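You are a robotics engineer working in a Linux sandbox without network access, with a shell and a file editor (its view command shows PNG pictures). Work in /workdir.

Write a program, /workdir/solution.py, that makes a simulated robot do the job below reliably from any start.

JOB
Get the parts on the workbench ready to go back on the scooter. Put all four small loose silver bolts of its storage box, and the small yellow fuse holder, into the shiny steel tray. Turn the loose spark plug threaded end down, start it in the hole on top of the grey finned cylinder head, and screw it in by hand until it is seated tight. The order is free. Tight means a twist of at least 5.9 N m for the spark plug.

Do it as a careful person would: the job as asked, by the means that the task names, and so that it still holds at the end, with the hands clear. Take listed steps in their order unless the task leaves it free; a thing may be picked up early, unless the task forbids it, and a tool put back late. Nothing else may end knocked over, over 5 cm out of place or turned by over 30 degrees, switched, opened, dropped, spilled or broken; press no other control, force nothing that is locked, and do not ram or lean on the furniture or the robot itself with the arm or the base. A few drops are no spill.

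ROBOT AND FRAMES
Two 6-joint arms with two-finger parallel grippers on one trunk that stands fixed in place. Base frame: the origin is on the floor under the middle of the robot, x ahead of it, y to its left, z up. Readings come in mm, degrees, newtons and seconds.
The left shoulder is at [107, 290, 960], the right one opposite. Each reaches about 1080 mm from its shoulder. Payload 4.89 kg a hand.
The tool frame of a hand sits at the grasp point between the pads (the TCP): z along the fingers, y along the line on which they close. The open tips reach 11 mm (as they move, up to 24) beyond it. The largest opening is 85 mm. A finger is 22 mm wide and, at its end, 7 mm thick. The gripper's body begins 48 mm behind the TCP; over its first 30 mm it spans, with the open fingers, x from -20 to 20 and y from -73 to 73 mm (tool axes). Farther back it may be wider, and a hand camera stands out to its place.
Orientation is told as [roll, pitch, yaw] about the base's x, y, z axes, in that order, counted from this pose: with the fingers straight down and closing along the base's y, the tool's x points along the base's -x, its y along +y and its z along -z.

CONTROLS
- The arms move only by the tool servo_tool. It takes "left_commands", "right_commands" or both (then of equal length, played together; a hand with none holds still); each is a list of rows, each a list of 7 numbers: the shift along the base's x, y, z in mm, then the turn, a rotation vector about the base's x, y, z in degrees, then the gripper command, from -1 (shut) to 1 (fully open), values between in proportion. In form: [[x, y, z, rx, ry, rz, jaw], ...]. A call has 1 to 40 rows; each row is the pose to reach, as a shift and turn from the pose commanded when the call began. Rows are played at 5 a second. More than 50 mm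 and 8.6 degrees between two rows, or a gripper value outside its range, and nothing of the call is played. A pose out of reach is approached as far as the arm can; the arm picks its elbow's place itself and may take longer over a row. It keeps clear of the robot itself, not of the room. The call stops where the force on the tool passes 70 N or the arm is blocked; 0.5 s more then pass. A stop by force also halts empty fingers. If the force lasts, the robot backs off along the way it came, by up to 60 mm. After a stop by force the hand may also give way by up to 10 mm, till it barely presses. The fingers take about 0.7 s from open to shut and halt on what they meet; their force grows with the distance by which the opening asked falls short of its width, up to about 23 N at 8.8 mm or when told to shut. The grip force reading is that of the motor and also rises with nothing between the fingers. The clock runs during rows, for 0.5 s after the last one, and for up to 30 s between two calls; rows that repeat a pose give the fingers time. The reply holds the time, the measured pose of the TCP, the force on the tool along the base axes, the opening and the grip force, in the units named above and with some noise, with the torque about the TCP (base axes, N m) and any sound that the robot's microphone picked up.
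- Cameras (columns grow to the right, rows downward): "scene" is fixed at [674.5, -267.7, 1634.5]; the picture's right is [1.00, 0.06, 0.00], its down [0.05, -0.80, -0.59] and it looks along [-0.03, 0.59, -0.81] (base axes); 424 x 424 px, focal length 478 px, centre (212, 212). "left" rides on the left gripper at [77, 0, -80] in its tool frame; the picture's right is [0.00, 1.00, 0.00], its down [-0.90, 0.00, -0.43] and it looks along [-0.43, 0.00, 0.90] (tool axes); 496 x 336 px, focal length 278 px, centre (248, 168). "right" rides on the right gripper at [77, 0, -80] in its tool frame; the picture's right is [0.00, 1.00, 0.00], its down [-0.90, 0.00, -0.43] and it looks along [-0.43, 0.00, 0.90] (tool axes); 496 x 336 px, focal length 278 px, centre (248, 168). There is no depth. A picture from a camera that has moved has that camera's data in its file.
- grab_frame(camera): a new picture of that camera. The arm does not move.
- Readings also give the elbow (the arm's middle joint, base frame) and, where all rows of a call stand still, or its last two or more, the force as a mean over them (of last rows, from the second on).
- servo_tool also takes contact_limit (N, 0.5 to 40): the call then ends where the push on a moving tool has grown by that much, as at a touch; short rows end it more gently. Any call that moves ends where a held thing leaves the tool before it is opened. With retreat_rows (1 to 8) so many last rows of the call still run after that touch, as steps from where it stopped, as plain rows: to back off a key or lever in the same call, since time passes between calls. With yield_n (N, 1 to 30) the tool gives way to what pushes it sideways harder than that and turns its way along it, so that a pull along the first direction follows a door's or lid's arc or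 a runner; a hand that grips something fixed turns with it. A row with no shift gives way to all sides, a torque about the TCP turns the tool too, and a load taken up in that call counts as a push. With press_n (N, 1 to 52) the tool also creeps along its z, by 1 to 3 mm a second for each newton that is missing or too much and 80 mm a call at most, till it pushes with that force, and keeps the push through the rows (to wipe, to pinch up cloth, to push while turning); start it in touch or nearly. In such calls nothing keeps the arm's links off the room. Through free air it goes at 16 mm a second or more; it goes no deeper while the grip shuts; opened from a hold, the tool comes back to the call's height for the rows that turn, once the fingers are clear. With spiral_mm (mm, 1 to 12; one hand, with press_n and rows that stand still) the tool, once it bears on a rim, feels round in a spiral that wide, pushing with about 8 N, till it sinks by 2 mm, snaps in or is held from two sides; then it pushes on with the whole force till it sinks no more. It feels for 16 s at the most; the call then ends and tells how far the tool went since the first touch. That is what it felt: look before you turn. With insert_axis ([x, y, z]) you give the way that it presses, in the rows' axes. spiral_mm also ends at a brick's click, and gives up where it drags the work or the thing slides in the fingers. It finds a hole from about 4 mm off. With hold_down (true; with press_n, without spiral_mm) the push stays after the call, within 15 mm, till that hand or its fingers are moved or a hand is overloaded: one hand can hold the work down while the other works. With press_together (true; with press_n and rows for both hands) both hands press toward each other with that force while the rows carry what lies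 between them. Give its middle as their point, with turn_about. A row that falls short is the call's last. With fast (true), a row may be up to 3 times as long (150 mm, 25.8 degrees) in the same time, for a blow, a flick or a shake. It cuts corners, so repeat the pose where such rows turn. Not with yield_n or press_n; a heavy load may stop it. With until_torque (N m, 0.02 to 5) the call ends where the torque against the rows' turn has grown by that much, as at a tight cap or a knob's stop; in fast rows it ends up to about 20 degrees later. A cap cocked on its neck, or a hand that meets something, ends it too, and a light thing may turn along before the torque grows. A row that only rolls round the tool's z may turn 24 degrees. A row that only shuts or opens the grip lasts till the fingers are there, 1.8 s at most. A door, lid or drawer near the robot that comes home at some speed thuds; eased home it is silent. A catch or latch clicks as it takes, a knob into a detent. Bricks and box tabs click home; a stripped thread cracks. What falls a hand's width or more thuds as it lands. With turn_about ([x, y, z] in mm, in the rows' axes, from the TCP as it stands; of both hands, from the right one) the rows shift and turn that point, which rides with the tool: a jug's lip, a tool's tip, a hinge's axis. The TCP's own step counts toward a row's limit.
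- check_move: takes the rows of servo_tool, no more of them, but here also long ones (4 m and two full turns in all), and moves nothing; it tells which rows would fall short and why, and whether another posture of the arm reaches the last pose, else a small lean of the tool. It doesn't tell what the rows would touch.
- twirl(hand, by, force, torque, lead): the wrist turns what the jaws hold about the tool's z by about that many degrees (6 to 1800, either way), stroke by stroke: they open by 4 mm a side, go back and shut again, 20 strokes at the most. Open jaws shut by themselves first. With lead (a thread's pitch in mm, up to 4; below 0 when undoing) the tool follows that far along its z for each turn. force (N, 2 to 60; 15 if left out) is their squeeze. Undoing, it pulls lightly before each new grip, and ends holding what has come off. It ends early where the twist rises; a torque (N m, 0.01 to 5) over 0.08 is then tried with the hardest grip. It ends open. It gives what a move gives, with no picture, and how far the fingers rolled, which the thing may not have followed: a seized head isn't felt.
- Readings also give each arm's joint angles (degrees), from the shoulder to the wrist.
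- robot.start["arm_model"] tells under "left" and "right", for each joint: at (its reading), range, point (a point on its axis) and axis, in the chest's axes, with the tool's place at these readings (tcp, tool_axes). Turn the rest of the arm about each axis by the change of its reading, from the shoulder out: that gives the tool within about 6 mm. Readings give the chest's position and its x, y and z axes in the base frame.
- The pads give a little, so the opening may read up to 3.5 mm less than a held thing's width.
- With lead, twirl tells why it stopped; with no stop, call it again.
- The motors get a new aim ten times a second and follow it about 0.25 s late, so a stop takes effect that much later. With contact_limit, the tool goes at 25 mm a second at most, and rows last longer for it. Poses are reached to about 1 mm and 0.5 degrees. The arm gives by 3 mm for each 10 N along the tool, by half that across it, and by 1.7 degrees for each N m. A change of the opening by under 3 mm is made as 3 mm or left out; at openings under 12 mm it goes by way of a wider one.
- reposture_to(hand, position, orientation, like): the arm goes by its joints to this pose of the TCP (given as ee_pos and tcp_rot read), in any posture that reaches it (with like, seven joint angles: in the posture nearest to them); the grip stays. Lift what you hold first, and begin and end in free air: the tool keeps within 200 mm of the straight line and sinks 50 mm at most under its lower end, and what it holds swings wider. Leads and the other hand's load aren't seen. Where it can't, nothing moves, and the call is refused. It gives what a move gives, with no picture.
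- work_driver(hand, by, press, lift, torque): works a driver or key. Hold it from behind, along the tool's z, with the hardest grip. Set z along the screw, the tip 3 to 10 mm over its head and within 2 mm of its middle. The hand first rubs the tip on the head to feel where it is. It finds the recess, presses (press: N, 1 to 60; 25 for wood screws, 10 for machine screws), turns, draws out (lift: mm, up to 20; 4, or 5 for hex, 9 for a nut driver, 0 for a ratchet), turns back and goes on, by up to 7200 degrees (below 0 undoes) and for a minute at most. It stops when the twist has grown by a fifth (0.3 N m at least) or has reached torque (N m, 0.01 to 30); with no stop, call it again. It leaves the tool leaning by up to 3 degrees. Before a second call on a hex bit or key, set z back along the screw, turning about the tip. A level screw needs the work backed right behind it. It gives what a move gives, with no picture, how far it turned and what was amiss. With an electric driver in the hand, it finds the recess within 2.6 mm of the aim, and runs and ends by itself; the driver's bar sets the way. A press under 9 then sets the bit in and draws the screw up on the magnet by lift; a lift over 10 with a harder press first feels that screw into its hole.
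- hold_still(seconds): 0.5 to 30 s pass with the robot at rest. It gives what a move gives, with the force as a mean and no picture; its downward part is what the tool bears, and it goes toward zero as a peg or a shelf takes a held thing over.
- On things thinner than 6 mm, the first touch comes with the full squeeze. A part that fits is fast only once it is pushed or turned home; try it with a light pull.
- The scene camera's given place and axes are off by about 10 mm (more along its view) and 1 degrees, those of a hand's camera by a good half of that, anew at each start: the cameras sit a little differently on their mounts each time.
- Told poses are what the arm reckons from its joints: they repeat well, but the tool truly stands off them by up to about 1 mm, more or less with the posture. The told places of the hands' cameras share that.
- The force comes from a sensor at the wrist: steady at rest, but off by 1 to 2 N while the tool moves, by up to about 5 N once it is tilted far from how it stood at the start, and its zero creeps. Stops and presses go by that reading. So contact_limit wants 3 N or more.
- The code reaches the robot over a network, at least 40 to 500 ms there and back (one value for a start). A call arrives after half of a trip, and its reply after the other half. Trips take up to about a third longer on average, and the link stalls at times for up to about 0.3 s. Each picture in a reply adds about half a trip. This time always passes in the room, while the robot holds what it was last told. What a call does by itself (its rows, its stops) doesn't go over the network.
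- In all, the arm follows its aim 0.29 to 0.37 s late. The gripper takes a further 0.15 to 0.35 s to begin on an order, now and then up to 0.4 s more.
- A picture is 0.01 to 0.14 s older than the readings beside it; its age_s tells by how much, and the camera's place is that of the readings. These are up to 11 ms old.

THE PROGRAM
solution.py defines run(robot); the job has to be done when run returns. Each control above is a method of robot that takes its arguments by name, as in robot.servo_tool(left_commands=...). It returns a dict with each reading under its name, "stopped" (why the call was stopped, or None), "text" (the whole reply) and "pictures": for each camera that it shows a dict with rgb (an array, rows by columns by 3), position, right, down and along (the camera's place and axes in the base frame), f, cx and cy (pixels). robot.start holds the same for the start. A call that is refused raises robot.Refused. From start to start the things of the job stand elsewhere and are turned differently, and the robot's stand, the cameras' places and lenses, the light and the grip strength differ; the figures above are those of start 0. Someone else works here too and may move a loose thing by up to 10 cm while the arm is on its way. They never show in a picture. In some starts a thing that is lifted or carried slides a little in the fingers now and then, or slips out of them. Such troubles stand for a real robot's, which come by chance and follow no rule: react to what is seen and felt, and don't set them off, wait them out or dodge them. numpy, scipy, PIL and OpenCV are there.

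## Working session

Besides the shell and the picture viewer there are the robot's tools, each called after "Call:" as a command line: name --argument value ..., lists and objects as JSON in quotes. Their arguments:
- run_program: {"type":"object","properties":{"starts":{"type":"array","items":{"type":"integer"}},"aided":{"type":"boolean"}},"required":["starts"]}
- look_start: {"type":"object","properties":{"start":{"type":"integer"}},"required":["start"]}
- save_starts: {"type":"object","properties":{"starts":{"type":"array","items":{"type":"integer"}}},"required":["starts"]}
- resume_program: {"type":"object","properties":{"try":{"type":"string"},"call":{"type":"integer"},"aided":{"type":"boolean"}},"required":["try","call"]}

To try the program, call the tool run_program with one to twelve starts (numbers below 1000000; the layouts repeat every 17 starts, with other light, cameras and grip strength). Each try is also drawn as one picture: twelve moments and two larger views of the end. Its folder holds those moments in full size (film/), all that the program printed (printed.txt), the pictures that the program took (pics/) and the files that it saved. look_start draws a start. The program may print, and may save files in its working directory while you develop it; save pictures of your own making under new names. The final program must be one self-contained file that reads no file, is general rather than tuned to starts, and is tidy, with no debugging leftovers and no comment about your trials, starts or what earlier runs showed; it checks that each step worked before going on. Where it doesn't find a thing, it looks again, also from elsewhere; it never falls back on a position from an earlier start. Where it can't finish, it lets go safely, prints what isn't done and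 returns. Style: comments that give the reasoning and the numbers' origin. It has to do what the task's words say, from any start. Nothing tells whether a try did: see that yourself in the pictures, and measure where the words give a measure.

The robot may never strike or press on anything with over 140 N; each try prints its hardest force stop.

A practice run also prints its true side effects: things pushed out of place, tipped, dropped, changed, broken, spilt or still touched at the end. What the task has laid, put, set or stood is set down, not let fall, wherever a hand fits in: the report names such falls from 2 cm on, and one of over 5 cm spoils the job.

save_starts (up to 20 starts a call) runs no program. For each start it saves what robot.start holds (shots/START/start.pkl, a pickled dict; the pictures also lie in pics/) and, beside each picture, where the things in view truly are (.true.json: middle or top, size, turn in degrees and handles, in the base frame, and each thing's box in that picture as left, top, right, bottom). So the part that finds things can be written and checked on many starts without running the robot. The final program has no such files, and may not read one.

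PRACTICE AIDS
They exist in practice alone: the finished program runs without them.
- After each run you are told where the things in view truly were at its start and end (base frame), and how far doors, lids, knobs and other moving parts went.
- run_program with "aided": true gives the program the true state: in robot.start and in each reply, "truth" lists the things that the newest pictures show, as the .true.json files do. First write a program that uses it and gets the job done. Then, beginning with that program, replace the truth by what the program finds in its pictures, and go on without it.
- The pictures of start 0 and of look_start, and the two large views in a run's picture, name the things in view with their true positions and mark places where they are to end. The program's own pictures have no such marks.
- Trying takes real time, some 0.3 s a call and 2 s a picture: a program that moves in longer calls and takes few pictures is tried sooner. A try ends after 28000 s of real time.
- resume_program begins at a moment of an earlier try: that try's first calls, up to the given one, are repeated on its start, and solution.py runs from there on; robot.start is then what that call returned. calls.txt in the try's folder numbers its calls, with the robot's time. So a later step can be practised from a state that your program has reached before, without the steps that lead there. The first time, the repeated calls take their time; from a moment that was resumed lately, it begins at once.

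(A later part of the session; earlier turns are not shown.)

View /workdir/v/mend.png

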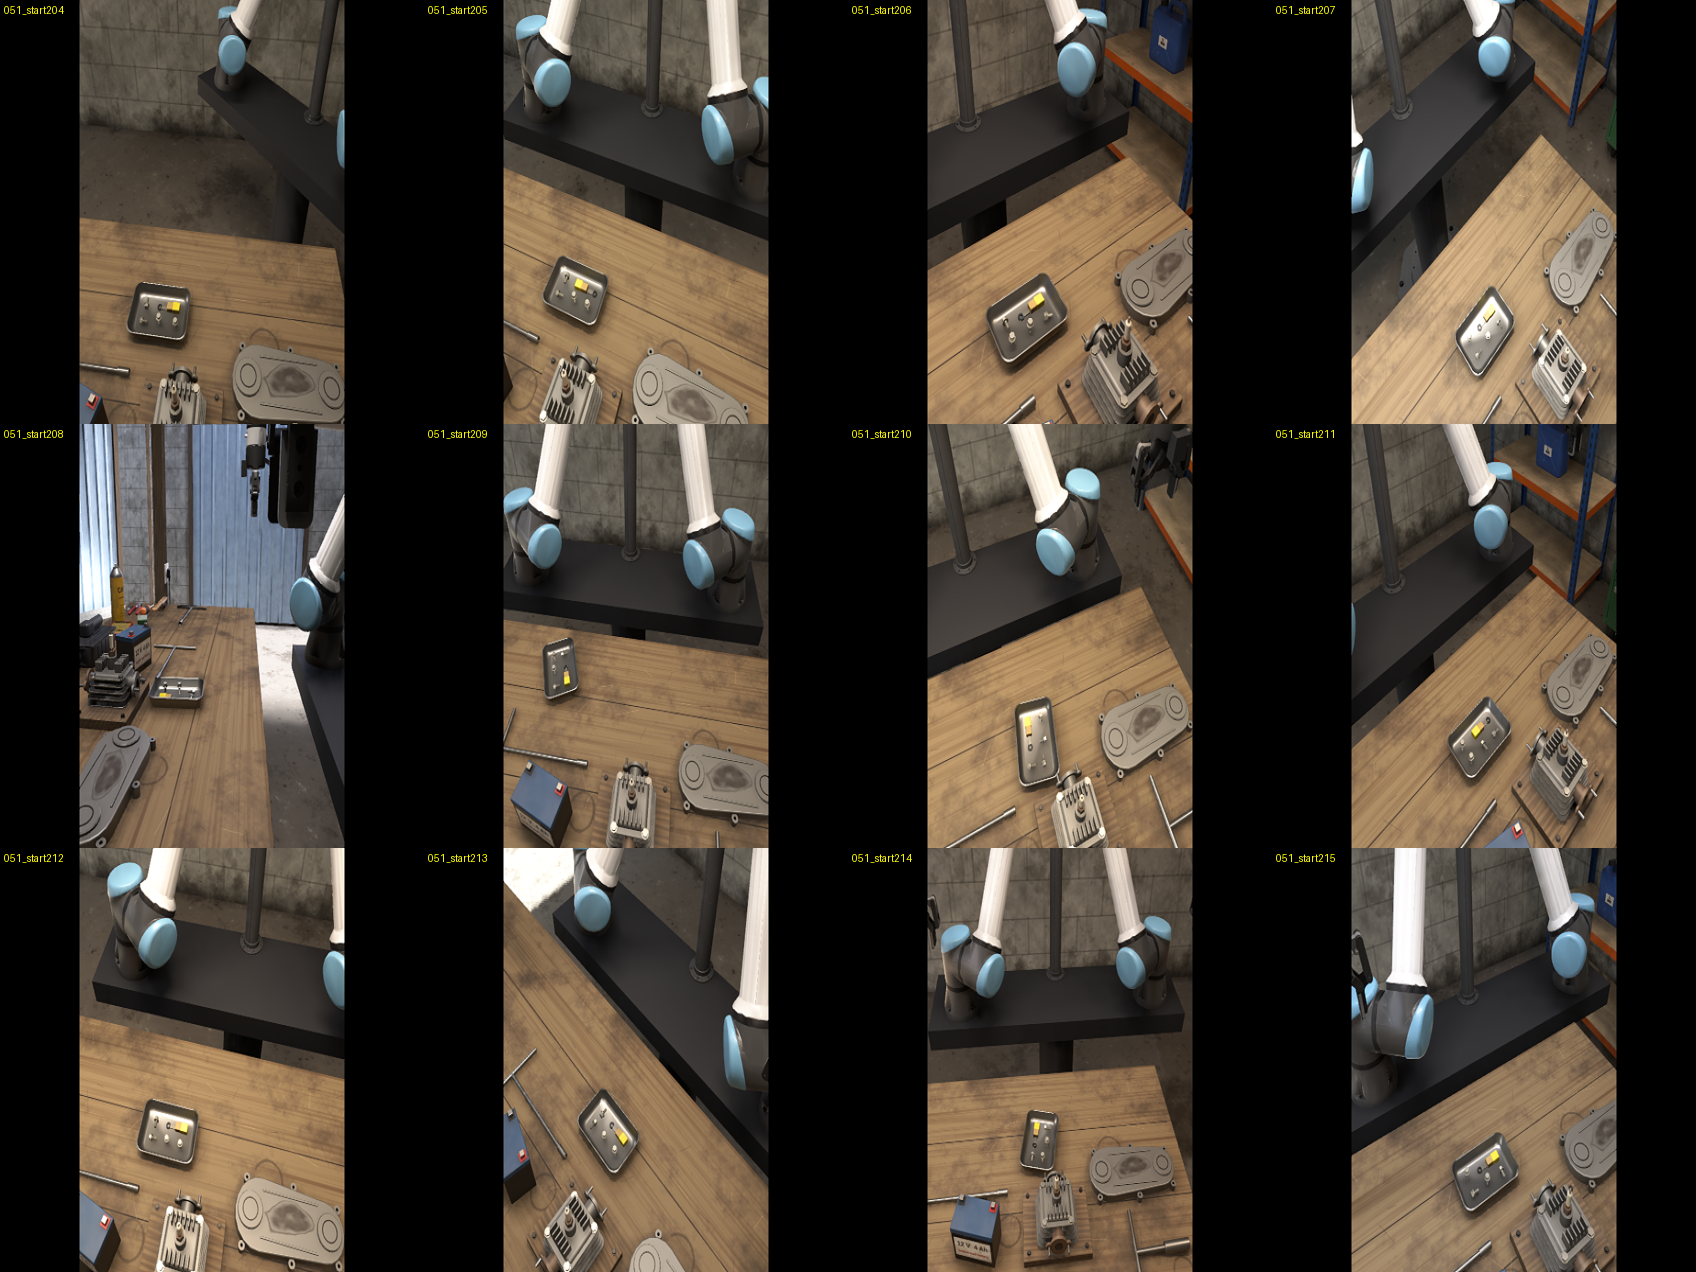

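Call:
run_program --starts '[216,217,218,219,220,301,302,303,304,305,306,307]'

```text
start 216: the program ran to its end; ended at 967 s after 499 calls; force stops 0; side effects: none; picture: runs/052_start216/film.png
truly, at the start (base frame, mm): box bolt middle [747.0, -111.0, 807.0], turned -48.0 degrees; parts tray middle [757.0, 21.0, 812.0], turned -45.0 degrees; box bolt middle [669.0, -75.0, 807.0], turned -51.0 degrees; box bolt middle [639.0, -132.0, 811.0], turned 145.0 degrees; box bolt middle [514.0, -2.0, 811.0], turned -23.0 degrees; fuse holder middle [466.0, 64.0, 806.0], turned 9.0 degrees; cylinder head middle [834.0, 226.0, 849.0], turned -45.0 degrees; drive case cover middle [588.0, 332.0, 813.0], turned -45.0 degrees; spark plug middle [626.0, 103.0, 808.0], turned -45.0 degrees
truly, at the end (base frame, mm): box bolt middle [774.0, -21.0, 811.0], turned 136.0 degrees; parts tray middle [757.0, 21.0, 812.0], turned -45.0 degrees; box bolt middle [797.0, 2.0, 811.0], turned 134.0 degrees; box bolt middle [737.0, 60.0, 815.0], turned -129.0 degrees; box bolt middle [767.0, 31.0, 815.0], turned 66.0 degrees; fuse holder middle [730.0, 25.0, 810.0], turned 135.0 degrees; cylinder head middle [834.0, 226.0, 849.0], turned -45.0 degrees; drive case cover middle [588.0, 332.0, 813.0], turned -45.0 degrees
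truly, parts that move: left bench drawer slides from 0 (shut) to 340 (open) mm: 0 at the start, 0 to 0 on the way, 0 at the end
The plug is tight with 7.7 N m; the last degrees were turned with the plug spanner.
The job is done.

start 217: the program ran to its end; ended at 1024 s after 495 calls; force stops 0; side effects: none; picture: runs/052_start217/film.png
truly, at the start (base frame, mm): box bolt middle [550.0, -307.0, 807.0], turned -93.0 degrees; parts tray middle [650.0, -220.0, 812.0], turned -90.0 degrees; box bolt middle [520.0, -227.0, 807.0], turned -96.0 degrees; box bolt middle [652.0, -5.0, 811.0], turned -148.0 degrees; box bolt middle [523.0, 142.0, 811.0], turned 111.0 degrees; fuse holder middle [451.0, -286.0, 806.0], turned -2.0 degrees; cylinder head middle [850.0, -130.0, 849.0], turned -90.0 degrees; 8 mm T-wrench middle [765.0, -402.0, 806.0], turned 0.0 degrees; scooter battery middle [870.0, -350.0, 850.0], turned -15.0 degrees; spark plug middle [616.0, -70.0, 808.0], turned -90.0 degrees; drive case cover middle [750.0, 119.0, 813.0], turned -90.0 degrees
truly, at the end (base frame, mm): box bolt middle [667.0, -264.0, 811.0], turned 0.0 degrees; parts tray middle [650.0, -220.0, 812.0], turned -90.0 degrees; box bolt middle [636.0, -264.0, 810.0], turned -141.0 degrees; box bolt middle [666.0, -181.0, 815.0], turned 177.0 degrees; box bolt middle [667.0, -224.0, 815.0], turned 59.0 degrees; fuse holder middle [633.0, -203.0, 810.0], turned -91.0 degrees; cylinder head middle [850.0, -130.0, 849.0], turned -90.0 degrees
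truly, parts that move: left bench drawer slides from 0 (shut) to 340 (open) mm: 0 at the start, 0 to 0 on the way, 0 at the end
The plug is tight with 7.6 N m; the last degrees were turned with the plug spanner.
The job is done.

start 218: the program ran to its end; ended at 980 s after 478 calls; force stops 0; side effects: none; picture: runs/052_start218/film.png
truly, at the start (base frame, mm): box bolt middle [450.0, -7.0, 807.0], turned -93.0 degrees; parts tray middle [550.0, 80.0, 812.0], turned -90.0 degrees; box bolt middle [420.0, 73.0, 807.0], turned -96.0 degrees; box bolt middle [508.0, -30.0, 811.0], turned 130.0 degrees; box bolt middle [441.0, 273.0, 811.0], turned 37.0 degrees; fuse holder middle [360.0, 204.0, 806.0], turned -1.0 degrees; cylinder head middle [750.0, 170.0, 849.0], turned -90.0 degrees; spark plug middle [516.0, 230.0, 808.0], turned -90.0 degrees; 8 mm T-wrench middle [665.0, -102.0, 806.0], turned 0.0 degrees; scooter battery middle [770.0, -50.0, 850.0], turned -15.0 degrees; drive case cover middle [650.0, 419.0, 813.0], turned -90.0 degrees
truly, at the end (base frame, mm): box bolt middle [566.0, 122.0, 811.0], turned 0.0 degrees; parts tray middle [550.0, 80.0, 812.0], turned -90.0 degrees; box bolt middle [569.0, 41.0, 811.0], turned -91.0 degrees; box bolt middle [530.0, 42.0, 815.0], turned 115.0 degrees; box bolt middle [565.0, 79.0, 815.0], turned 51.0 degrees; fuse holder middle [532.0, 100.0, 810.0], turned -90.0 degrees; cylinder head middle [750.0, 170.0, 849.0], turned -90.0 degrees
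truly, parts that move: left bench drawer slides from 0 (shut) to 340 (open) mm: 0 at the start, 0 to 0 on the way, 0 at the end
The plug is tight with 7.5 N m; the last degrees were turned with the plug spanner.
The job is done.

start 219: the program ran to its end; ended at 1140 s after 681 calls; force stops 0; side effects: none; picture: runs/052_start219/film.png
truly, at the start (base frame, mm): box bolt middle [400.0, 43.0, 807.0], turned -93.0 degrees; parts tray middle [500.0, 130.0, 812.0], turned -90.0 degrees; box bolt middle [370.0, 123.0, 807.0], turned -96.0 degrees; box bolt middle [422.0, 122.0, 811.0], turned -5.0 degrees; box bolt middle [604.0, 249.0, 811.0], turned 89.0 degrees; fuse holder middle [353.0, 267.0, 806.0], turned 42.0 degrees; cylinder head middle [700.0, 220.0, 849.0], turned -90.0 degrees; 8 mm T-wrench middle [615.0, -52.0, 806.0], turned 0.0 degrees; drive case cover middle [600.0, 469.0, 813.0], turned -90.0 degrees; scooter battery middle [720.0, 0.0, 850.0], turned -15.0 degrees; plug spanner middle [790.0, 507.0, 811.0], turned 0.0 degrees; spark plug middle [466.0, 280.0, 808.0], turned -90.0 degrees
truly, at the end (base frame, mm): box bolt middle [515.0, 173.0, 811.0], turned 0.0 degrees; parts tray middle [500.0, 130.0, 812.0], turned -90.0 degrees; box bolt middle [517.0, 88.0, 811.0], turned -91.0 degrees; box bolt middle [481.0, 85.0, 815.0], turned 170.0 degrees; box bolt middle [516.0, 128.0, 815.0], turned 103.0 degrees; fuse holder middle [481.0, 146.0, 810.0], turned -90.0 degrees; cylinder head middle [700.0, 220.0, 849.0], turned -90.0 degrees; drive case cover middle [600.0, 469.0, 813.0], turned -90.0 degrees
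truly, parts that move: left bench drawer slides from 0 (shut) to 340 (open) mm: 0 at the start, 0 to 0 on the way, 0 at the end; right bench drawer slides from 0 (shut) to 340 (open) mm: 0 at the start, 0 to 0 on the way, 0 at the end
The plug is tight with 7.6 N m; the last degrees were turned with the plug spanner.
With the bolt: the fingers have no room at the bolt
With the bolt: the fingers have no room at the bolt
The job is done.

start 220: the program ran to its end; ended at 923 s after 515 calls; force stops 0; side effects: none; picture: runs/052_start220/film.png
truly, at the start (base frame, mm): box bolt middle [400.0, -257.0, 807.0], turned -93.0 degrees; parts tray middle [481.0, -109.0, 812.0], turned -5.0 degrees; box bolt middle [370.0, -177.0, 807.0], turned -96.0 degrees; box bolt middle [390.0, 33.0, 811.0], turned -148.0 degrees; box bolt middle [461.0, 293.0, 811.0], turned -62.0 degrees; fuse holder middle [376.0, 113.0, 806.0], turned -165.0 degrees; cylinder head middle [700.0, -80.0, 849.0], turned -90.0 degrees; scooter battery middle [720.0, -300.0, 850.0], turned -15.0 degrees; drive case cover middle [600.0, 169.0, 813.0], turned -90.0 degrees; 8 mm T-wrench middle [615.0, -352.0, 806.0], turned 0.0 degrees; plug spanner middle [790.0, 207.0, 811.0], turned 0.0 degrees; motor oil bottle middle [960.0, 260.0, 911.0], turned -80.0 degrees; spark plug middle [466.0, -20.0, 808.0], turned -90.0 degrees; air box lid middle [930.0, -370.0, 871.0], turned -90.0 degrees; funnel middle [940.0, 100.0, 862.0], turned -90.0 degrees; air filter box middle [930.0, -350.0, 825.0], turned -90.0 degrees
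truly, at the end (base frame, mm): box bolt middle [443.0, -141.0, 811.0], turned 174.0 degrees; parts tray middle [482.0, -165.0, 812.0], turned -8.0 degrees; box bolt middle [525.0, -152.0, 811.0], turned -10.0 degrees; box bolt middle [519.0, -190.0, 815.0], turned -122.0 degrees; box bolt middle [483.0, -143.0, 815.0], turned -144.0 degrees; fuse holder middle [457.0, -181.0, 810.0], turned 172.0 degrees; cylinder head middle [700.0, -80.0, 849.0], turned -90.0 degrees; 8 mm T-wrench middle [615.0, -352.0, 806.0], turned 0.0 degrees
truly, parts that move: left bench drawer slides from 0 (shut) to 340 (open) mm: 0 at the start, 0 to 0 on the way, 0 at the end
The plug is tight with 7.5 N m; the last degrees were turned with the plug spanner.
The job is done.

start 301: the program ran to its end; ended at 957 s after 488 calls; force stops 0; side effects: none; picture: runs/052_start301/film.png
truly, at the start (base frame, mm): box bolt middle [747.0, -111.0, 807.0], turned -48.0 degrees; parts tray middle [757.0, 21.0, 812.0], turned -45.0 degrees; box bolt middle [669.0, -75.0, 807.0], turned -51.0 degrees; box bolt middle [639.0, -132.0, 811.0], turned 145.0 degrees; box bolt middle [514.0, -2.0, 811.0], turned -23.0 degrees; fuse holder middle [466.0, 64.0, 806.0], turned 9.0 degrees; cylinder head middle [834.0, 226.0, 849.0], turned -45.0 degrees; drive case cover middle [588.0, 332.0, 813.0], turned -45.0 degrees; plug spanner middle [695.0, 493.0, 811.0], turned 45.0 degrees; spark plug middle [626.0, 103.0, 808.0], turned -45.0 degrees; motor oil bottle middle [778.0, 651.0, 911.0], turned -35.0 degrees; funnel middle [877.0, 523.0, 862.0], turned -45.0 degrees
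truly, at the end (base frame, mm): box bolt middle [773.0, -19.0, 811.0], turned -45.0 degrees; parts tray middle [757.0, 21.0, 812.0], turned -45.0 degrees; box bolt middle [801.0, 6.0, 811.0], turned 137.0 degrees; box bolt middle [736.0, 62.0, 815.0], turned -130.0 degrees; box bolt middle [766.0, 32.0, 815.0], turned 67.0 degrees; fuse holder middle [730.0, 22.0, 810.0], turned -45.0 degrees; cylinder head middle [834.0, 226.0, 849.0], turned -45.0 degrees; drive case cover middle [588.0, 332.0, 813.0], turned -45.0 degrees
truly, parts that move: left bench drawer slides from 0 (shut) to 340 (open) mm: 0 at the start, 0 to 0 on the way, 0 at the end
The plug is tight with 7.8 N m; the last degrees were turned with the plug spanner.
The job is done.

start 302: the program ran to its end; ended at 842 s after 489 calls; force stops 0; side effects: none; picture: runs/052_start302/film.png
truly, at the start (base frame, mm): box bolt middle [550.0, -307.0, 807.0], turned -93.0 degrees; parts tray middle [650.0, -220.0, 812.0], turned -90.0 degrees; box bolt middle [520.0, -227.0, 807.0], turned -96.0 degrees; box bolt middle [652.0, -5.0, 811.0], turned -148.0 degrees; box bolt middle [523.0, 142.0, 811.0], turned 111.0 degrees; fuse holder middle [451.0, -286.0, 806.0], turned -2.0 degrees; cylinder head middle [850.0, -130.0, 849.0], turned -90.0 degrees; drive case cover middle [750.0, 119.0, 813.0], turned -90.0 degrees; 8 mm T-wrench middle [765.0, -402.0, 806.0], turned 0.0 degrees; spark plug middle [616.0, -70.0, 808.0], turned -90.0 degrees; scooter battery middle [870.0, -350.0, 850.0], turned -15.0 degrees
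truly, at the end (base frame, mm): box bolt middle [670.0, -263.0, 811.0], turned -177.0 degrees; parts tray middle [650.0, -220.0, 812.0], turned -90.0 degrees; box bolt middle [631.0, -263.0, 811.0], turned -1.0 degrees; box bolt middle [664.0, -178.0, 815.0], turned 178.0 degrees; box bolt middle [664.0, -221.0, 815.0], turned 59.0 degrees; fuse holder middle [632.0, -203.0, 810.0], turned -91.0 degrees; cylinder head middle [850.0, -130.0, 849.0], turned -90.0 degrees
truly, parts that move: left bench drawer slides from 0 (shut) to 340 (open) mm: 0 at the start, 0 to 0 on the way, 0 at the end; right bench drawer slides from 0 (shut) to 340 (open) mm: 0 at the start, 0 to 0 on the way, 0 at the end
The plug is tight with 7.5 N m; the last degrees were turned with the plug spanner.
The job is done.

start 303: the program ran to its end; ended at 1026 s after 505 calls; force stops 0; side effects: none; picture: runs/052_start303/film.png
truly, at the start (base frame, mm): box bolt middle [450.0, -7.0, 807.0], turned -93.0 degrees; parts tray middle [550.0, 80.0, 812.0], turned -90.0 degrees; box bolt middle [420.0, 73.0, 807.0], turned -96.0 degrees; box bolt middle [508.0, -30.0, 811.0], turned 130.0 degrees; box bolt middle [441.0, 273.0, 811.0], turned 37.0 degrees; fuse holder middle [360.0, 204.0, 806.0], turned -1.0 degrees; cylinder head middle [750.0, 170.0, 849.0], turned -90.0 degrees; drive case cover middle [650.0, 419.0, 813.0], turned -90.0 degrees; spark plug middle [516.0, 230.0, 808.0], turned -90.0 degrees; plug spanner middle [840.0, 457.0, 811.0], turned 0.0 degrees; 8 mm T-wrench middle [665.0, -102.0, 806.0], turned 0.0 degrees; scooter battery middle [770.0, -50.0, 850.0], turned -15.0 degrees; funnel middle [990.0, 350.0, 862.0], turned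 -90.0 degrees; motor oil bottle middle [1010.0, 510.0, 911.0], turned -80.0 degrees
truly, at the end (base frame, mm): box bolt middle [570.0, 40.0, 811.0], turned -178.0 degrees; parts tray middle [550.0, 80.0, 812.0], turned -90.0 degrees; box bolt middle [532.0, 40.0, 811.0], turned 0.0 degrees; box bolt middle [563.0, 122.0, 815.0], turned -154.0 degrees; box bolt middle [565.0, 80.0, 815.0], turned 56.0 degrees; fuse holder middle [531.0, 102.0, 810.0], turned 90.0 degrees; cylinder head middle [750.0, 170.0, 849.0], turned -90.0 degrees
truly, parts that move: left bench drawer slides from 0 (shut) to 340 (open) mm: 0 at the start, 0 to 0 on the way, 0 at the end
The plug is tight with 7.2 N m; the last degrees were turned with the plug spanner.
With the fuse: the fingers closed to 0 mm at [339. 205. 825.]
The job is done.

start 304: the program ran to its end; ended at 1053 s after 582 calls; force stops 0; side effects: none; picture: runs/052_start304/film.png
truly, at the start (base frame, mm): box bolt middle [400.0, 43.0, 807.0], turned -93.0 degrees; parts tray middle [500.0, 130.0, 812.0], turned -90.0 degrees; box bolt middle [370.0, 123.0, 807.0], turned -96.0 degrees; box bolt middle [422.0, 122.0, 811.0], turned -5.0 degrees; box bolt middle [604.0, 249.0, 811.0], turned 89.0 degrees; fuse holder middle [353.0, 267.0, 806.0], turned 42.0 degrees; cylinder head middle [700.0, 220.0, 849.0], turned -90.0 degrees; 8 mm T-wrench middle [615.0, -52.0, 806.0], turned 0.0 degrees; scooter battery middle [720.0, 0.0, 850.0], turned -15.0 degrees; drive case cover middle [600.0, 469.0, 813.0], turned -90.0 degrees; spark plug middle [466.0, 280.0, 808.0], turned -90.0 degrees
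truly, at the end (base frame, mm): box bolt middle [520.0, 174.0, 811.0], turned -178.0 degrees; parts tray middle [500.0, 130.0, 812.0], turned -90.0 degrees; box bolt middle [519.0, 89.0, 811.0], turned -179.0 degrees; box bolt middle [478.0, 90.0, 815.0], turned -10.0 degrees; box bolt middle [514.0, 129.0, 815.0], turned 104.0 degrees; fuse holder middle [483.0, 154.0, 810.0], turned 89.0 degrees; cylinder head middle [700.0, 220.0, 849.0], turned -90.0 degrees; drive case cover middle [600.0, 469.0, 813.0], turned -90.0 degrees
truly, parts that move: left bench drawer slides from 0 (shut) to 340 (open) mm: 0 at the start, 0 to 0 on the way, 0 at the end
The plug is tight with 7.6 N m; the last degrees were turned with the plug spanner.
The job is done.

start 305: the program ran to its end; ended at 905 s after 507 calls; force stops 0; side effects: none; picture: runs/052_start305/film.png
truly, at the start (base frame, mm): box bolt middle [400.0, -257.0, 807.0], turned -93.0 degrees; parts tray middle [481.0, -109.0, 812.0], turned -5.0 degrees; box bolt middle [370.0, -177.0, 807.0], turned -96.0 degrees; box bolt middle [390.0, 33.0, 811.0], turned -148.0 degrees; box bolt middle [461.0, 293.0, 811.0], turned -62.0 degrees; fuse holder middle [376.0, 113.0, 806.0], turned -165.0 degrees; cylinder head middle [700.0, -80.0, 849.0], turned -90.0 degrees; drive case cover middle [600.0, 169.0, 813.0], turned -90.0 degrees; spark plug middle [466.0, -20.0, 808.0], turned -90.0 degrees; plug spanner middle [790.0, 207.0, 811.0], turned 0.0 degrees; scooter battery middle [720.0, -300.0, 850.0], turned -15.0 degrees; 8 mm T-wrench middle [615.0, -352.0, 806.0], turned 0.0 degrees
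truly, at the end (base frame, mm): box bolt middle [439.0, -90.0, 811.0], turned -2.0 degrees; parts tray middle [481.0, -109.0, 812.0], turned -5.0 degrees; box bolt middle [520.0, -130.0, 811.0], turned -5.0 degrees; box bolt middle [523.0, -98.0, 815.0], turned -118.0 degrees; box bolt middle [482.0, -88.0, 815.0], turned -142.0 degrees; fuse holder middle [457.0, -125.0, 810.0], turned 175.0 degrees; cylinder head middle [700.0, -80.0, 849.0], turned -90.0 degrees; 8 mm T-wrench middle [615.0, -352.0, 806.0], turned 0.0 degrees
truly, parts that move: left bench drawer slides from 0 (shut) to 340 (open) mm: 0 at the start, 0 to 0 on the way, 0 at the end
The plug is tight with 7.6 N m; the last degrees were turned with the plug spanner.
The job is done.

start 306: the program ran to its end; ended at 902 s after 489 calls; force stops 0; side effects: none; picture: runs/052_start306/film.png
truly, at the start (base frame, mm): box bolt middle [818.0, 31.0, 807.0], turned -48.0 degrees; parts tray middle [827.0, 163.0, 812.0], turned -45.0 degrees; box bolt middle [740.0, 66.0, 807.0], turned -51.0 degrees; box bolt middle [650.0, 39.0, 811.0], turned 18.0 degrees; box bolt middle [598.0, 143.0, 811.0], turned 109.0 degrees; fuse holder middle [812.0, 321.0, 806.0], turned -2.0 degrees; cylinder head middle [905.0, 368.0, 849.0], turned -45.0 degrees; drive case cover middle [658.0, 473.0, 813.0], turned -45.0 degrees; spark plug middle [697.0, 245.0, 808.0], turned -45.0 degrees
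truly, at the end (base frame, mm): box bolt middle [867.0, 145.0, 811.0], turned 45.0 degrees; parts tray middle [827.0, 163.0, 812.0], turned -45.0 degrees; box bolt middle [843.0, 121.0, 811.0], turned 44.0 degrees; box bolt middle [837.0, 172.0, 815.0], turned 95.0 degrees; box bolt middle [807.0, 202.0, 815.0], turned 176.0 degrees; fuse holder middle [800.0, 163.0, 810.0], turned -45.0 degrees; cylinder head middle [905.0, 368.0, 849.0], turned -45.0 degrees
truly, parts that move: left bench drawer slides from 0 (shut) to 340 (open) mm: 0 at the start, 0 to 0 on the way, 0 at the end; right bench drawer slides from 0 (shut) to 340 (open) mm: 0 at the start, 0 to 0 on the way, 0 at the end
The plug is tight with 7.3 N m; the last degrees were turned with the plug spanner.
The job is done.

start 307: the program ran to its end; ended at 1508 s after 737 calls; force stops 0; side effects: plug spanner was pushed out of place; picture: runs/052_start307/film.png
truly, at the start (base frame, mm): box bolt middle [450.0, -107.0, 807.0], turned -93.0 degrees; parts tray middle [550.0, -20.0, 812.0], turned -90.0 degrees; box bolt middle [420.0, -27.0, 807.0], turned -96.0 degrees; box bolt middle [331.0, 251.0, 811.0], turned 37.0 degrees; box bolt middle [356.0, 1.0, 811.0], turned -106.0 degrees; fuse holder middle [517.0, 269.0, 806.0], turned 89.0 degrees; cylinder head middle [750.0, 70.0, 849.0], turned -90.0 degrees; drive case cover middle [650.0, 319.0, 813.0], turned -90.0 degrees; 8 mm T-wrench middle [665.0, -202.0, 806.0], turned 0.0 degrees; scooter battery middle [770.0, -150.0, 850.0], turned -15.0 degrees; plug spanner middle [840.0, 357.0, 811.0], turned 0.0 degrees; spark plug middle [516.0, 130.0, 808.0], turned -90.0 degrees; motor oil bottle middle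 [1010.0, 410.0, 911.0], turned -80.0 degrees
truly, at the end (base frame, mm): box bolt middle [533.0, -62.0, 811.0], turned -90.0 degrees; parts tray middle [550.0, -20.0, 812.0], turned -90.0 degrees; box bolt middle [568.0, 20.0, 810.0], turned 20.0 degrees; box bolt middle [564.0, -22.0, 815.0], turned 80.0 degrees; box bolt middle [558.0, -62.0, 810.0], turned -100.0 degrees; fuse holder middle [532.0, 0.0, 810.0], turned 90.0 degrees; cylinder head middle [750.0, 70.0, 849.0], turned -90.0 degrees
truly, parts that move: left bench drawer slides from 0 (shut) to 340 (open) mm: 0 at the start, 0 to 0 on the way, 0 at the end; right bench drawer slides from 0 (shut) to 340 (open) mm: 0 at the start, 0 to 0 on the way, 0 at the end
Trouble: it slipped out of the left hand at [ 769.  174. 1075.]
Trouble: the spanner lies where it cannot be taken
Trouble: the spanner lies where it cannot be taken
Trouble: the spanner lies where it cannot be taken
Trouble: the spanner lies where it cannot be taken
With the bolt: the fingers closed to 0 mm at [420. -28. 826.]
Not done: the plug is not tight
```

```bash
cd /workdir; sed -n 140,560p solution.py
```

```text
    def easing(self, p):
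        """The level direction from a place toward the middle of the arm's reach."""
        offset = at(p - self.base, 0)
        return unit(offset) * np.sign(550 - np.linalg.norm(offset))


class Arm:
    """One arm with its gripper and force sensor."""

    def __init__(self, robot, side):
        self.robot, self.side = robot, side
        self.chain = Chain(robot.start, side)
        self.opening = 85.0
        self.load = None                # points of what the fingers carry, in tool axes
        self.read(robot.start)

    def read(self, reply):
        get = lambda name: reply[f"{self.side}_{name}"]
        self.p = np.array(get("ee_pos"), float)
        self.R = Rotation.from_euler("xyz", get("tcp_rot"), degrees=True).as_matrix() @ TOOL_DOWN
        self.q = np.array(get("joint angles"), float)[self.chain.used]
        self.force, self.moment = np.array(get("ft_force"), float), np.array(get("moment"), float)
        self.width = float(get("grip_width"))
        if self.load is not None and self.width < 3:
            self.load = None
            raise Lost(f"it slipped out of the {self.side} hand at {np.round(self.p)}")

    def rest(self):
        self.read(self.robot.hold_still(seconds=0.5))

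    def send(self, control, rows, **options):
        """Hands rows of shift and turn, with the opening last asked for, to one of the robot's controls."""
        rows = [[float(v) for v in row] + [self.opening / 42.5 - 1] for row in rows]
        try:
            return control(**{f"{self.side}_commands": rows}, **options)
        except self.robot.Refused as refusal:
            raise Trouble(f"the {self.side} arm refused a move: {refusal}") from refusal

    def play(self, rows, **options):
        """Plays rows of shift and turn; tells why they were stopped, if so."""
        reply = self.send(self.robot.servo_tool, rows, **options)
        self.read(reply)
        if reply["stopped"] and self.load is not None:
            self.rest()                 # fingers that have lost their load need a moment to shut
        return reply["stopped"]

    def grip(self, opening):
        self.opening = min(float(opening), 85.0)
        self.play([np.zeros(6)])
        return self.width

    def path(self, corners, step=100, slack=0):
        """The poses of each straight move from where the arm is through the corners, or None if it cannot go there."""
        q, here, legs = self.q, (self.p, self.R), []
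        for corner in corners:
            poses, q = self.chain.route(q, here, corner, step, slack)
            if q is None:
                return None
            here, legs = corner, legs + [poses]
        return legs

    def reaches(self, *poses):
        return self.path(poses) is not None

    def hindered(self, *poses):
        """Whether the robot's own body or the other arm is in the way to poses that the arm reaches."""
        legs, rows, last = self.path(poses), [], np.zeros(3)
        # The check lets a row pass that is short by 5 mm, which is too much for a grip: so it is asked for 10 mm lower.
        legs[0].append((poses[0][0] - 10 * UP, poses[0][1]))
        way = [pose for leg in legs for pose in leg]
        for p, R in way[::-(len(way) // 40 + 1)][::-1]:
            # Past half a turn, the rotation vector has to grow on instead of flipping over.
            short = rotvec(R @ self.R.T)
            last = min(short, short * (1 - 360 / max(np.linalg.norm(short), 1e-9)), key=lambda v: np.linalg.norm(v - last))
            rows.append(np.r_[p - self.p, last])
        return "fall short" in self.send(self.robot.check_move, rows)["text"]

    def move(self, p, R, step=45.0, via=(), **options):
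        """A move in straight lines; tells why it was stopped, if so."""
        legs = self.path([*via, (p, R)], step) or self.path([*via, (p, R)], step, slack=3)    # it may just touch a limit
        if legs is None:
            raise Trouble(f"the {self.side} arm does not reach {np.round(p)}")
        poses = [pose for leg in legs for pose in leg]
        while poses:
            # A call takes 40 rows, and its rotation vectors are unique only below half a turn.
            turns = [rotvec(Rk @ self.R.T) for _, Rk in poses[:40]]
            n = next((k for k, t in enumerate(turns) if np.linalg.norm(t) > 165), len(turns))
            stopped = self.play([np.r_[pk - self.p, t] for (pk, _), t in zip(poses[:n], turns)], **options)
            if stopped:
                return stopped
            poses = poses[n:]
        return None

    def go(self, p, R, within=3.0, via=()):
        """A move through free air. Rows count from the commanded pose, so a second move takes out what the first has missed."""
        for corners in via, (), ():
            stopped = self.move(p, R, via=corners)
            if stopped:
                raise Trouble(f"the {self.side} arm was stopped at {np.round(self.p)}: {stopped}")
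            # A degree of the tool's turn moves the finger tips and what they hold by about a millimetre.
            miss = max(np.linalg.norm(p - self.p), np.linalg.norm(rotvec(R @ self.R.T)))
            if miss < within:
                return
        if miss > 3:
            raise Trouble(f"the {self.side} arm fell short of {np.round(p)}")

    def feel(self, p, R, step=2.0, limit=4):
        """Moves till the push has grown by limit newtons; tells whether it has. Rows of 2 mm overshoot a touch by about 6 N."""
        return self.move(p, R, step, contact_limit=limit) is not None


class Patch:
    """A level rectangle of the world, drawn from above: its rows run along the base's y, its columns along x."""

    def __init__(self, middle, half, scale, yaw=0.0):
        self.middle, self.scale = np.asarray(middle, float), scale
        self.half = np.round(np.broadcast_to(half, 2) / scale).astype(int)
        self.size = tuple(int(n) for n in 2 * self.half + 1)
        self.axes = np.array([heading(yaw), heading(yaw + 90)]) * scale

    def point(self, pixel):
        return self.middle + (np.asarray(pixel, float) - self.half) @ self.axes

    def points(self):
        return self.point(np.dstack(np.meshgrid(*map(np.arange, self.size))))

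    def pixel(self, point):
        return (np.asarray(point, float) - self.middle) @ self.axes.T / self.scale ** 2 + self.half


def blur(image, sigma):
    return cv2.GaussianBlur(np.asarray(image, np.float32), (0, 0), sigma)


class Camera:
    """What the views of one hand camera share: its mount's error (shift in mm, turn in degrees) and the wood's colour."""

    def __init__(self):
        self.mount, self.wood = np.zeros(6), np.zeros(3, np.float32)

    def learn_wood(self, views):
        """The bench top is the commonest colour among the brighter half of the pixels."""
        tones = np.concatenate([v.raw[v.clear][::7] for v in views])
        tones = tones[tones[:, 0] > np.median(tones[:, 0])]
        counts, edges = np.histogram(tones[:, 1], np.arange(0.1, 1.2, 0.01))
        commonest = edges[ndimage.gaussian_filter1d(counts * 1.0, 2).argmax()]
        self.wood[1:] = np.median(tones[np.abs(tones[:, 1] - commonest) < 0.04, 1:], axis=0)


class View:
    """One picture of a hand camera."""

    def __init__(self, picture, camera, opening):
        self.camera = camera
        self.told = np.array(picture["position"], float), np.array([picture[k] for k in ("right", "down", "along")], float).T
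        self.K = np.array([[picture["f"], 0, picture["cx"] - 0.5], [0, picture["f"], picture["cy"] - 0.5], [0, 0, 1]])
        # Light, warmth (red over blue) and green as logarithms: shade then changes only the first.
        r, g, b = np.moveaxis(np.log(blur(picture["rgb"], 0.7) + 3), -1, 0)
        self.raw = np.dstack([(r + g + b) / 3, r - b, g - (r + b) / 2])
        # The own fingers hide the picture's foot: all but a gap as wide as the opening, less a margin for the mount's error.
        rows, columns = np.indices(r.shape)
        rows, columns = (rows - self.K[1, 2]) / self.K[0, 0], np.abs(columns - self.K[0, 2]) / self.K[0, 0]
        self.clear = (rows < np.interp(opening, [30, 85], [0.08, 0.2])) | (columns < opening / 280 - 0.04)

    @cached_property
    def tones(self):
        """Light, warmth and green above those of the bare wood; the exposure differs from picture to picture."""
        tones = self.raw - self.camera.wood
        wood = self.clear & (np.abs(tones[..., 1]) < 0.06)
        tones[..., 0] -= np.percentile(tones[wood if wood.mean() > 0.03 else self.clear][::5, 0], 65)
        return tones

    def pose(self):
        position, axes = self.told
        return position + axes @ self.camera.mount[:3], axes @ turn(self.camera.mount[3:])

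    def project(self, points):
        position, axes = self.pose()
        seen = (np.asarray(points, float) - position) @ axes @ self.K.T
        return seen[..., :2] / np.maximum(seen[..., 2:], 1e-6)

    def rays(self, pixels):
        pixels = np.asarray(pixels, float)
        return np.concatenate([pixels, np.ones_like(pixels[..., :1])], -1) @ np.linalg.inv(self.K).T @ self.pose()[1].T

    def lift(self, pixels, z):
        """Where the pixels' rays meet the level z."""
        position, rays = self.pose()[0], self.rays(pixels)
        return position + rays * ((z - position[2]) / rays[..., 2])[..., None]

    def draw(self, patch, image, farthest=600.0):
        """The picture as if all in it lay on the patch, and where that holds anything."""
        position, axes = self.pose()
        plane = axes.T @ np.column_stack([*patch.axes, patch.point((0, 0)) - position])
        warp = lambda im, how: cv2.warpPerspective(im, self.K @ plane, patch.size, flags=how | cv2.WARP_INVERSE_MAP)
        depth = np.add.outer(plane[2, 1] * np.arange(patch.size[1]), plane[2, 0] * np.arange(patch.size[0])) + plane[2, 2]
        shown = (warp(self.clear.astype(np.uint8), cv2.INTER_NEAREST) > 0) & (depth > 20) & (depth < farthest)
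        return warp(image, cv2.INTER_LINEAR), ndimage.binary_erosion(shown)


def wooden(tones):
    """Where the tones are those of the bench top, its stains and the shadows on it included."""
    return (tones[..., 0] > -0.9) & (tones[..., 1] > -0.13) & (tones[..., 1] < 0.25)


def grain(view, patch):
    """The fine pattern of the bench top without the shadows, and where it is bare wood."""
    tones, shown = view.draw(patch, view.tones, farthest=560)
    wood = shown & wooden(blur(tones, 1.5) * [1, 0.8, 1])
    weight = wood.astype(np.float32)
    mean = lambda sigma: blur(tones[..., 0] * weight, sigma) / (blur(weight, sigma) + 1e-3)
    return (mean(0.6) - mean(5)) * weight, wood


def rough_level(views, levels):
    """The level at which the wood's pattern in the views agrees best."""
    def agreement(z):
        patch = Patch([650, 0, z], (400, 600), 3)
        patterns = np.array([grain(view, patch)[0] for view in views])
        return (patterns.sum(axis=0) ** 2).sum() / max((patterns ** 2).sum(), 1e-9)
    return max(levels, key=agreement)


def match_marks(views, patch, reach):
    """Finds the marks that one view shows on the patch again in the others, up to reach pixels away.

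    Each match holds a view, its pixels, another view, its pixels, and how sure each of these pairs is in each direction.
    """
    side = 17                                                   # half width of a matched square, in the patch's pixels
    wide, patterns, inner, matches = side + reach, [], [], []
    for pattern, wood in (grain(view, patch) for view in views):
        patterns.append(pattern)
        inner.append(ndimage.minimum_filter(wood, 2 * side + 1, mode="constant"))
    for i, pattern in enumerate(patterns):
        corners = cv2.goodFeaturesToTrack(pattern, 70, 0.01, 22, mask=inner[i].astype(np.uint8), blockSize=15)
        for j in range(len(views)):
            found = []
            for x, y in corners[:, 0].astype(int) if corners is not None and j != i else ():
                around = patterns[j][max(y - wide, 0):y + wide + 1, max(x - wide, 0):x + wide + 1]
                if not inner[j][y, x] or around.shape != (2 * wide + 1,) * 2:
                    continue
                fit = cv2.matchTemplate(around, pattern[y - side:y + side + 1, x - side:x + side + 1], cv2.TM_CCOEFF_NORMED)
                v, u = np.unravel_index(fit.argmax(), fit.shape)
                if fit[v, u] < 0.6 or min(u, v) < 1 or max(u, v) >= 2 * reach:
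                    continue
                # The peak's curvature gives its exact place and tells how sure that is: less so along the grain.
                f = fit[v - 1:v + 2, u - 1:u + 2]
                mixed = (f[0, 2] + f[2, 0] - f[0, 0] - f[2, 2]) / 4
                bend = np.array([[2 * f[1, 1] - f[1, 0] - f[1, 2], mixed], [mixed, 2 * f[1, 1] - f[0, 1] - f[2, 1]]], float)
                if np.linalg.eigvalsh(bend)[0] > 0.002:
                    shift = np.array([u, v]) - reach + np.linalg.solve(bend, [f[1, 2] - f[1, 0], f[2, 1] - f[0, 1]]) / 2
                    found.append(((x, y), (x, y) + shift, np.linalg.cholesky(bend / (1.05 - f[1, 1]))))
            if found:
                a, b, sure = map(np.array, zip(*found))
                matches.append((views[i], views[i].project(patch.point(a)), views[j], views[j].project(patch.point(b)), sure))
    return matches


def calibrate(views, bench):
    """Finds the cameras' mount errors and the bench's height: with both right, all views put the wood's marks at one place.

    Returns that height and the marks on which the views then agree.
    """
    mounts = [camera.mount for camera in dict.fromkeys(v.camera for v in views)]
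    middle = np.mean([v.lift(v.K[:2, 2], bench) for v in views], axis=0)
    for reach in (16, 4):
        matches = match_marks(views, Patch(at(middle, bench), 520, 1.2), reach)
        if len(matches) < len(views):
            raise Trouble("the views have too few marks of the bench top in common")

        def misses(x):
            for k, mount in enumerate(mounts):
                mount[:] = x[6 * k:6 * k + 6]
            gaps = [np.einsum("ni,nij->nj", (va.lift(a, x[-1]) - vb.lift(b, x[-1]))[:, :2], sure).ravel()
                    for va, a, vb, b, sure in matches]
            # The mounts are told to be off by about 6 mm and 0.6 degrees.
            return np.concatenate(gaps + [0.1 * x[:-1] / np.tile([6, 6, 6, 0.6, 0.6, 0.6], len(mounts))])

        x = np.r_[np.concatenate(mounts), bench]
        for scale in (2.0, 0.3) if reach > 4 else (0.2,):
            x = optimize.least_squares(misses, x, loss="cauchy", f_scale=scale, x_scale="jac", max_nfev=15).x
        bench, gaps = x[-1], np.abs(misses(x))
    marks = np.vstack([va.lift(a, bench) for va, a, *_ in matches])
    return bench, marks[gaps[:2 * len(marks)].reshape(-1, 2).max(axis=1) < 0.3]


Found = namedtuple("Found", "score point yaw")


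class Chart:
    """A patch as the three nearest views of each spot show it. Their middle value drops glare and the arm's shadow."""

    def __init__(self, views, patch):
        self.patch = patch
        points = patch.points()
        layers = np.full((min(len(views), 3), *points.shape), np.nan, np.float32)
        distances = np.full(layers.shape[:3], np.inf, np.float32)
        for view in views:
            tones, shown = view.draw(patch, view.tones)
            distance = np.linalg.norm(points - view.pose()[0], axis=-1)
            nearer = np.nonzero(shown & (distance < distances.max(axis=0)))
            farthest = (distances[(slice(None), *nearer)].argmax(axis=0), *nearer)
            layers[farthest], distances[farthest] = tones[nearer], distance[nearer]
        layers.sort(axis=0)
        count = np.isfinite(layers).sum(axis=0, keepdims=True)
        middle = lambda n: np.take_along_axis(layers, np.maximum(n, 0) // 2, axis=0)[0]
        self.tones = np.nan_to_num((middle(count - 1) + middle(count)) / 2)
        self.seen = count[0, ..., 0] > 0
        self.light, self.warmth, self.green = np.moveaxis(self.tones, -1, 0)
        # Bare metal is 0.15 to 0.3 less warm than the wood, a stain less than 0.1.
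        self.grey = np.clip((-self.warmth - 0.04) / 0.14, 0, 1)
        # Yellow plastic is 0.15 to 0.5 greener than the wood, tan plastic 0.1; the dark is too noisy to tell.
        self.tint = np.clip((self.green - 0.02) / 0.07, 0, 1) * np.clip(self.light + 1.5, 0, 1)
        self.dull = 0.7 * self.grey - self.light               # steel is darker than the wood or, if it mirrors a lamp, grey
        self.rough = np.abs(self.light - blur(self.light, 3 / patch.scale))


def box(u0, u1, v0, v1=None):
    """The region from u0 to u1 along a thing's axis and, on both sides of it, out to v0 or from v0 to v1."""
    v0, v1 = (0, v0) if v1 is None else (v0, v1)
    return lambda u, v: (u >= u0) & (u <= u1) & (np.abs(v) >= v0) & (np.abs(v) <= v1)


def ring(r0, r1):
    return lambda u, v: (np.hypot(u, v) >= r0) & (np.hypot(u, v) <= r1)


def both(*regions):
    return lambda u, v: np.any([region(u, v) for region in regions], axis=0)


def left(region):
    return lambda u, v: region(u, v) & (v > 0)


def right(region):
    return lambda u, v: region(u, v) & (v < 0)


def rim(d0, d1):
    """The band from d0 to d1 outside the tray's rim, a rectangle of 160 by 110 mm with corners of radius 20."""
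    def region(u, v):
        u, v = np.abs(u) - 60, np.abs(v) - 35
        d = np.hypot(np.maximum(u, 0), np.maximum(v, 0)) + np.minimum(np.maximum(u, v), 0) - 20
        return (d >= d0) & (d <= d1)
    return region


def facing(region, du, dv, aspect=1.0):
    return lambda u, v: region(u, v) & (u * du + v * dv > aspect ** (abs(du) - abs(dv)) * np.abs(u * dv + v * du))


def inside(found, region, points):
    """Whether points lie in a region that is given in the axes of a found thing."""
    offsets, yaw = np.asarray(points)[..., :2] - found.point[:2], found.yaw or 0
    return region(offsets @ heading(yaw)[:2], offsets @ heading(yaw + 90)[:2])


SIDES = (1, 0), (-1, 0), (0, 1), (0, -1)


# A shape: its height above what it lies on, its radius, the turn after which it looks the same, and its marks.
# A mark says that a map is higher in one region than in another, typically by so much. All sizes are in mm.
Shape = namedtuple("Shape", "height radius period marks")

# u runs toward the thread: white ceramic 10 wide, copper collar, brown hexagon, dark thread that ends black.
# Wood has to lie on both sides of the thread, or the dark beyond the bench's edge would pass for it.
CERAMIC, HEXAGON, THREAD = box(-25, -3, 4.5), box(2, 14, 6), box(20, 33, 4.5)
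PLUG = Shape(9, 40, 360, [("light", CERAMIC, half(box(-25, -3, 6, 10)), 0.6) for half in (left, right)]
             + [("light", half(box(20, 33, 6.5, 11)), THREAD, 0.7) for half in (left, right)]
             + [("warmth", half(box(20, 36, 6.5, 14)), CERAMIC, 0.2) for half in (left, right)]
             + [("light", CERAMIC, HEXAGON, 0.7), ("light", HEXAGON, THREAD, 0.6), ("light", box(34, 39, 5), THREAD, 0.7),
                ("warmth", box(-2, 14, 6), CERAMIC, 0.2)])
# u = 0 is the middle of the plastic body, 36 long and 18 wide; u runs from its yellow end to the metal tab.
YELLOW, TAN = box(-18, 2, 9), box(6, 18, 8)
FUSE = Shape(10, 30, 360, [("tint", YELLOW, half(box(-18, 2, 11, 16)), 1.0) for half in (left, right)]
             + [("tint", TAN, half(box(6, 18, 10, 15)), 1.0) for half in (left, right)]
             + [("tint", YELLOW, box(-25, -20, 9), 1.0), ("tint", box(12, 18, 8), box(20, 25, 8), 1.0),
                ("green", YELLOW, TAN, 0.08), ("light", box(-18, 18, 8), box(-18, 18, 11, 16), 0.15)])
TRAY = Shape(25, 105, 180, [("grey", facing(rim(-12, -1), *side, 1.45), facing(rim(2, 10), *side, 1.45), 0.8) for side in SIDES]
             + [("grey", rim(-60, -12), rim(2, 10), 0.7), ("light", rim(2, 10), rim(-12, -3), 0.6)])
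# u = 0 is the middle, 72.5 from the T bar (180 by 10) and 77.5 from the mouth of the socket (72 by 22).
T_BAR, BESIDE_BAR = box(-77, -68, 12, 88), both(box(-88, -80, 12, 88), box(-65, -57, 12, 88))
SPANNER = Shape(11, 130, 360, [("grey", half(T_BAR), half(BESIDE_BAR), 0.7) for half in (left, right)]
                + [("grey", box(-62, 2, 5), box(-62, 2, 8, 16), 0.7), ("grey", box(8, 77, 9), box(8, 77, 13, 21), 0.7),
                   ("grey", box(58, 77, 8), box(80, 100, 8), 0.7)])
# The hole, 10.5 across, is black in a boss of 26; grey fins stand round that.
HOLE = Shape(98, 46, 1, [("light", facing(ring(6, 12), *side), ring(0, 5), 0.8) for side in SIDES]
             + [("grey", facing(ring(6, 40), *side), None, 1.0) for side in SIDES] + [("rough", ring(20, 44), None, 0.2)])
# The head's board is as brown as the bench; its four bolts, 120 by 160 apart, tell how it lies. u runs along the ports.
BOARD = Shape(20, 112, 180, [("dull", lambda u, v: ring(0, 5)(abs(u) - 60, abs(v) - 80),
                              lambda u, v: ring(7, 11)(abs(u) - 60, abs(v) - 80), 0.9)])
HOLE_EDGE = Shape(98, 8, 1, [("light", facing(ring(5.3, 7), *side), facing(ring(3.5, 5.2), *side), 1.2) for side in SIDES])


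def scores(chart, shape, yaw):
    """How well the shape fits at each pixel: the geometric mean of its marks, so 1 is typical and a missing mark gives 0."""
    n = int(shape.radius / chart.patch.scale) + 1
    fine = (np.arange(3 * (2 * n + 1)) - 3 * n - 1) * chart.patch.scale / 3
    (c, s, _), x, y = heading(yaw), fine[None, :], fine[:, None]
    u, v = c * x + s * y, c * y - s * x

    def mean(region):
        if region is None:
            return 0
        cover = cv2.resize(region(u, v).astype(np.float32), (2 * n + 1,) * 2, interpolation=cv2.INTER_AREA)
        return cover / cover.sum()

    product = chart.seen * 1.0
    for name, high, low, typical in shape.marks:
        step = cv2.filter2D(getattr(chart, name), -1, mean(high) - mean(low), borderType=cv2.BORDER_CONSTANT)
        # No mark counts for much more than is typical, or a glare could make up for a weak one.
        product = product * np.tanh(np.maximum(step, 0) / typical * 0.7) / np.tanh(0.7)
    return product ** (1 / len(shape.marks))


def best_fits(chart, shape, yaws, allowed=1.0):
    """The places at which the shape fits, the best first and each a radius away from those before it."""
    best, turned, points = -1.0, 0.0, chart.patch.points()
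    for yaw in yaws:
```

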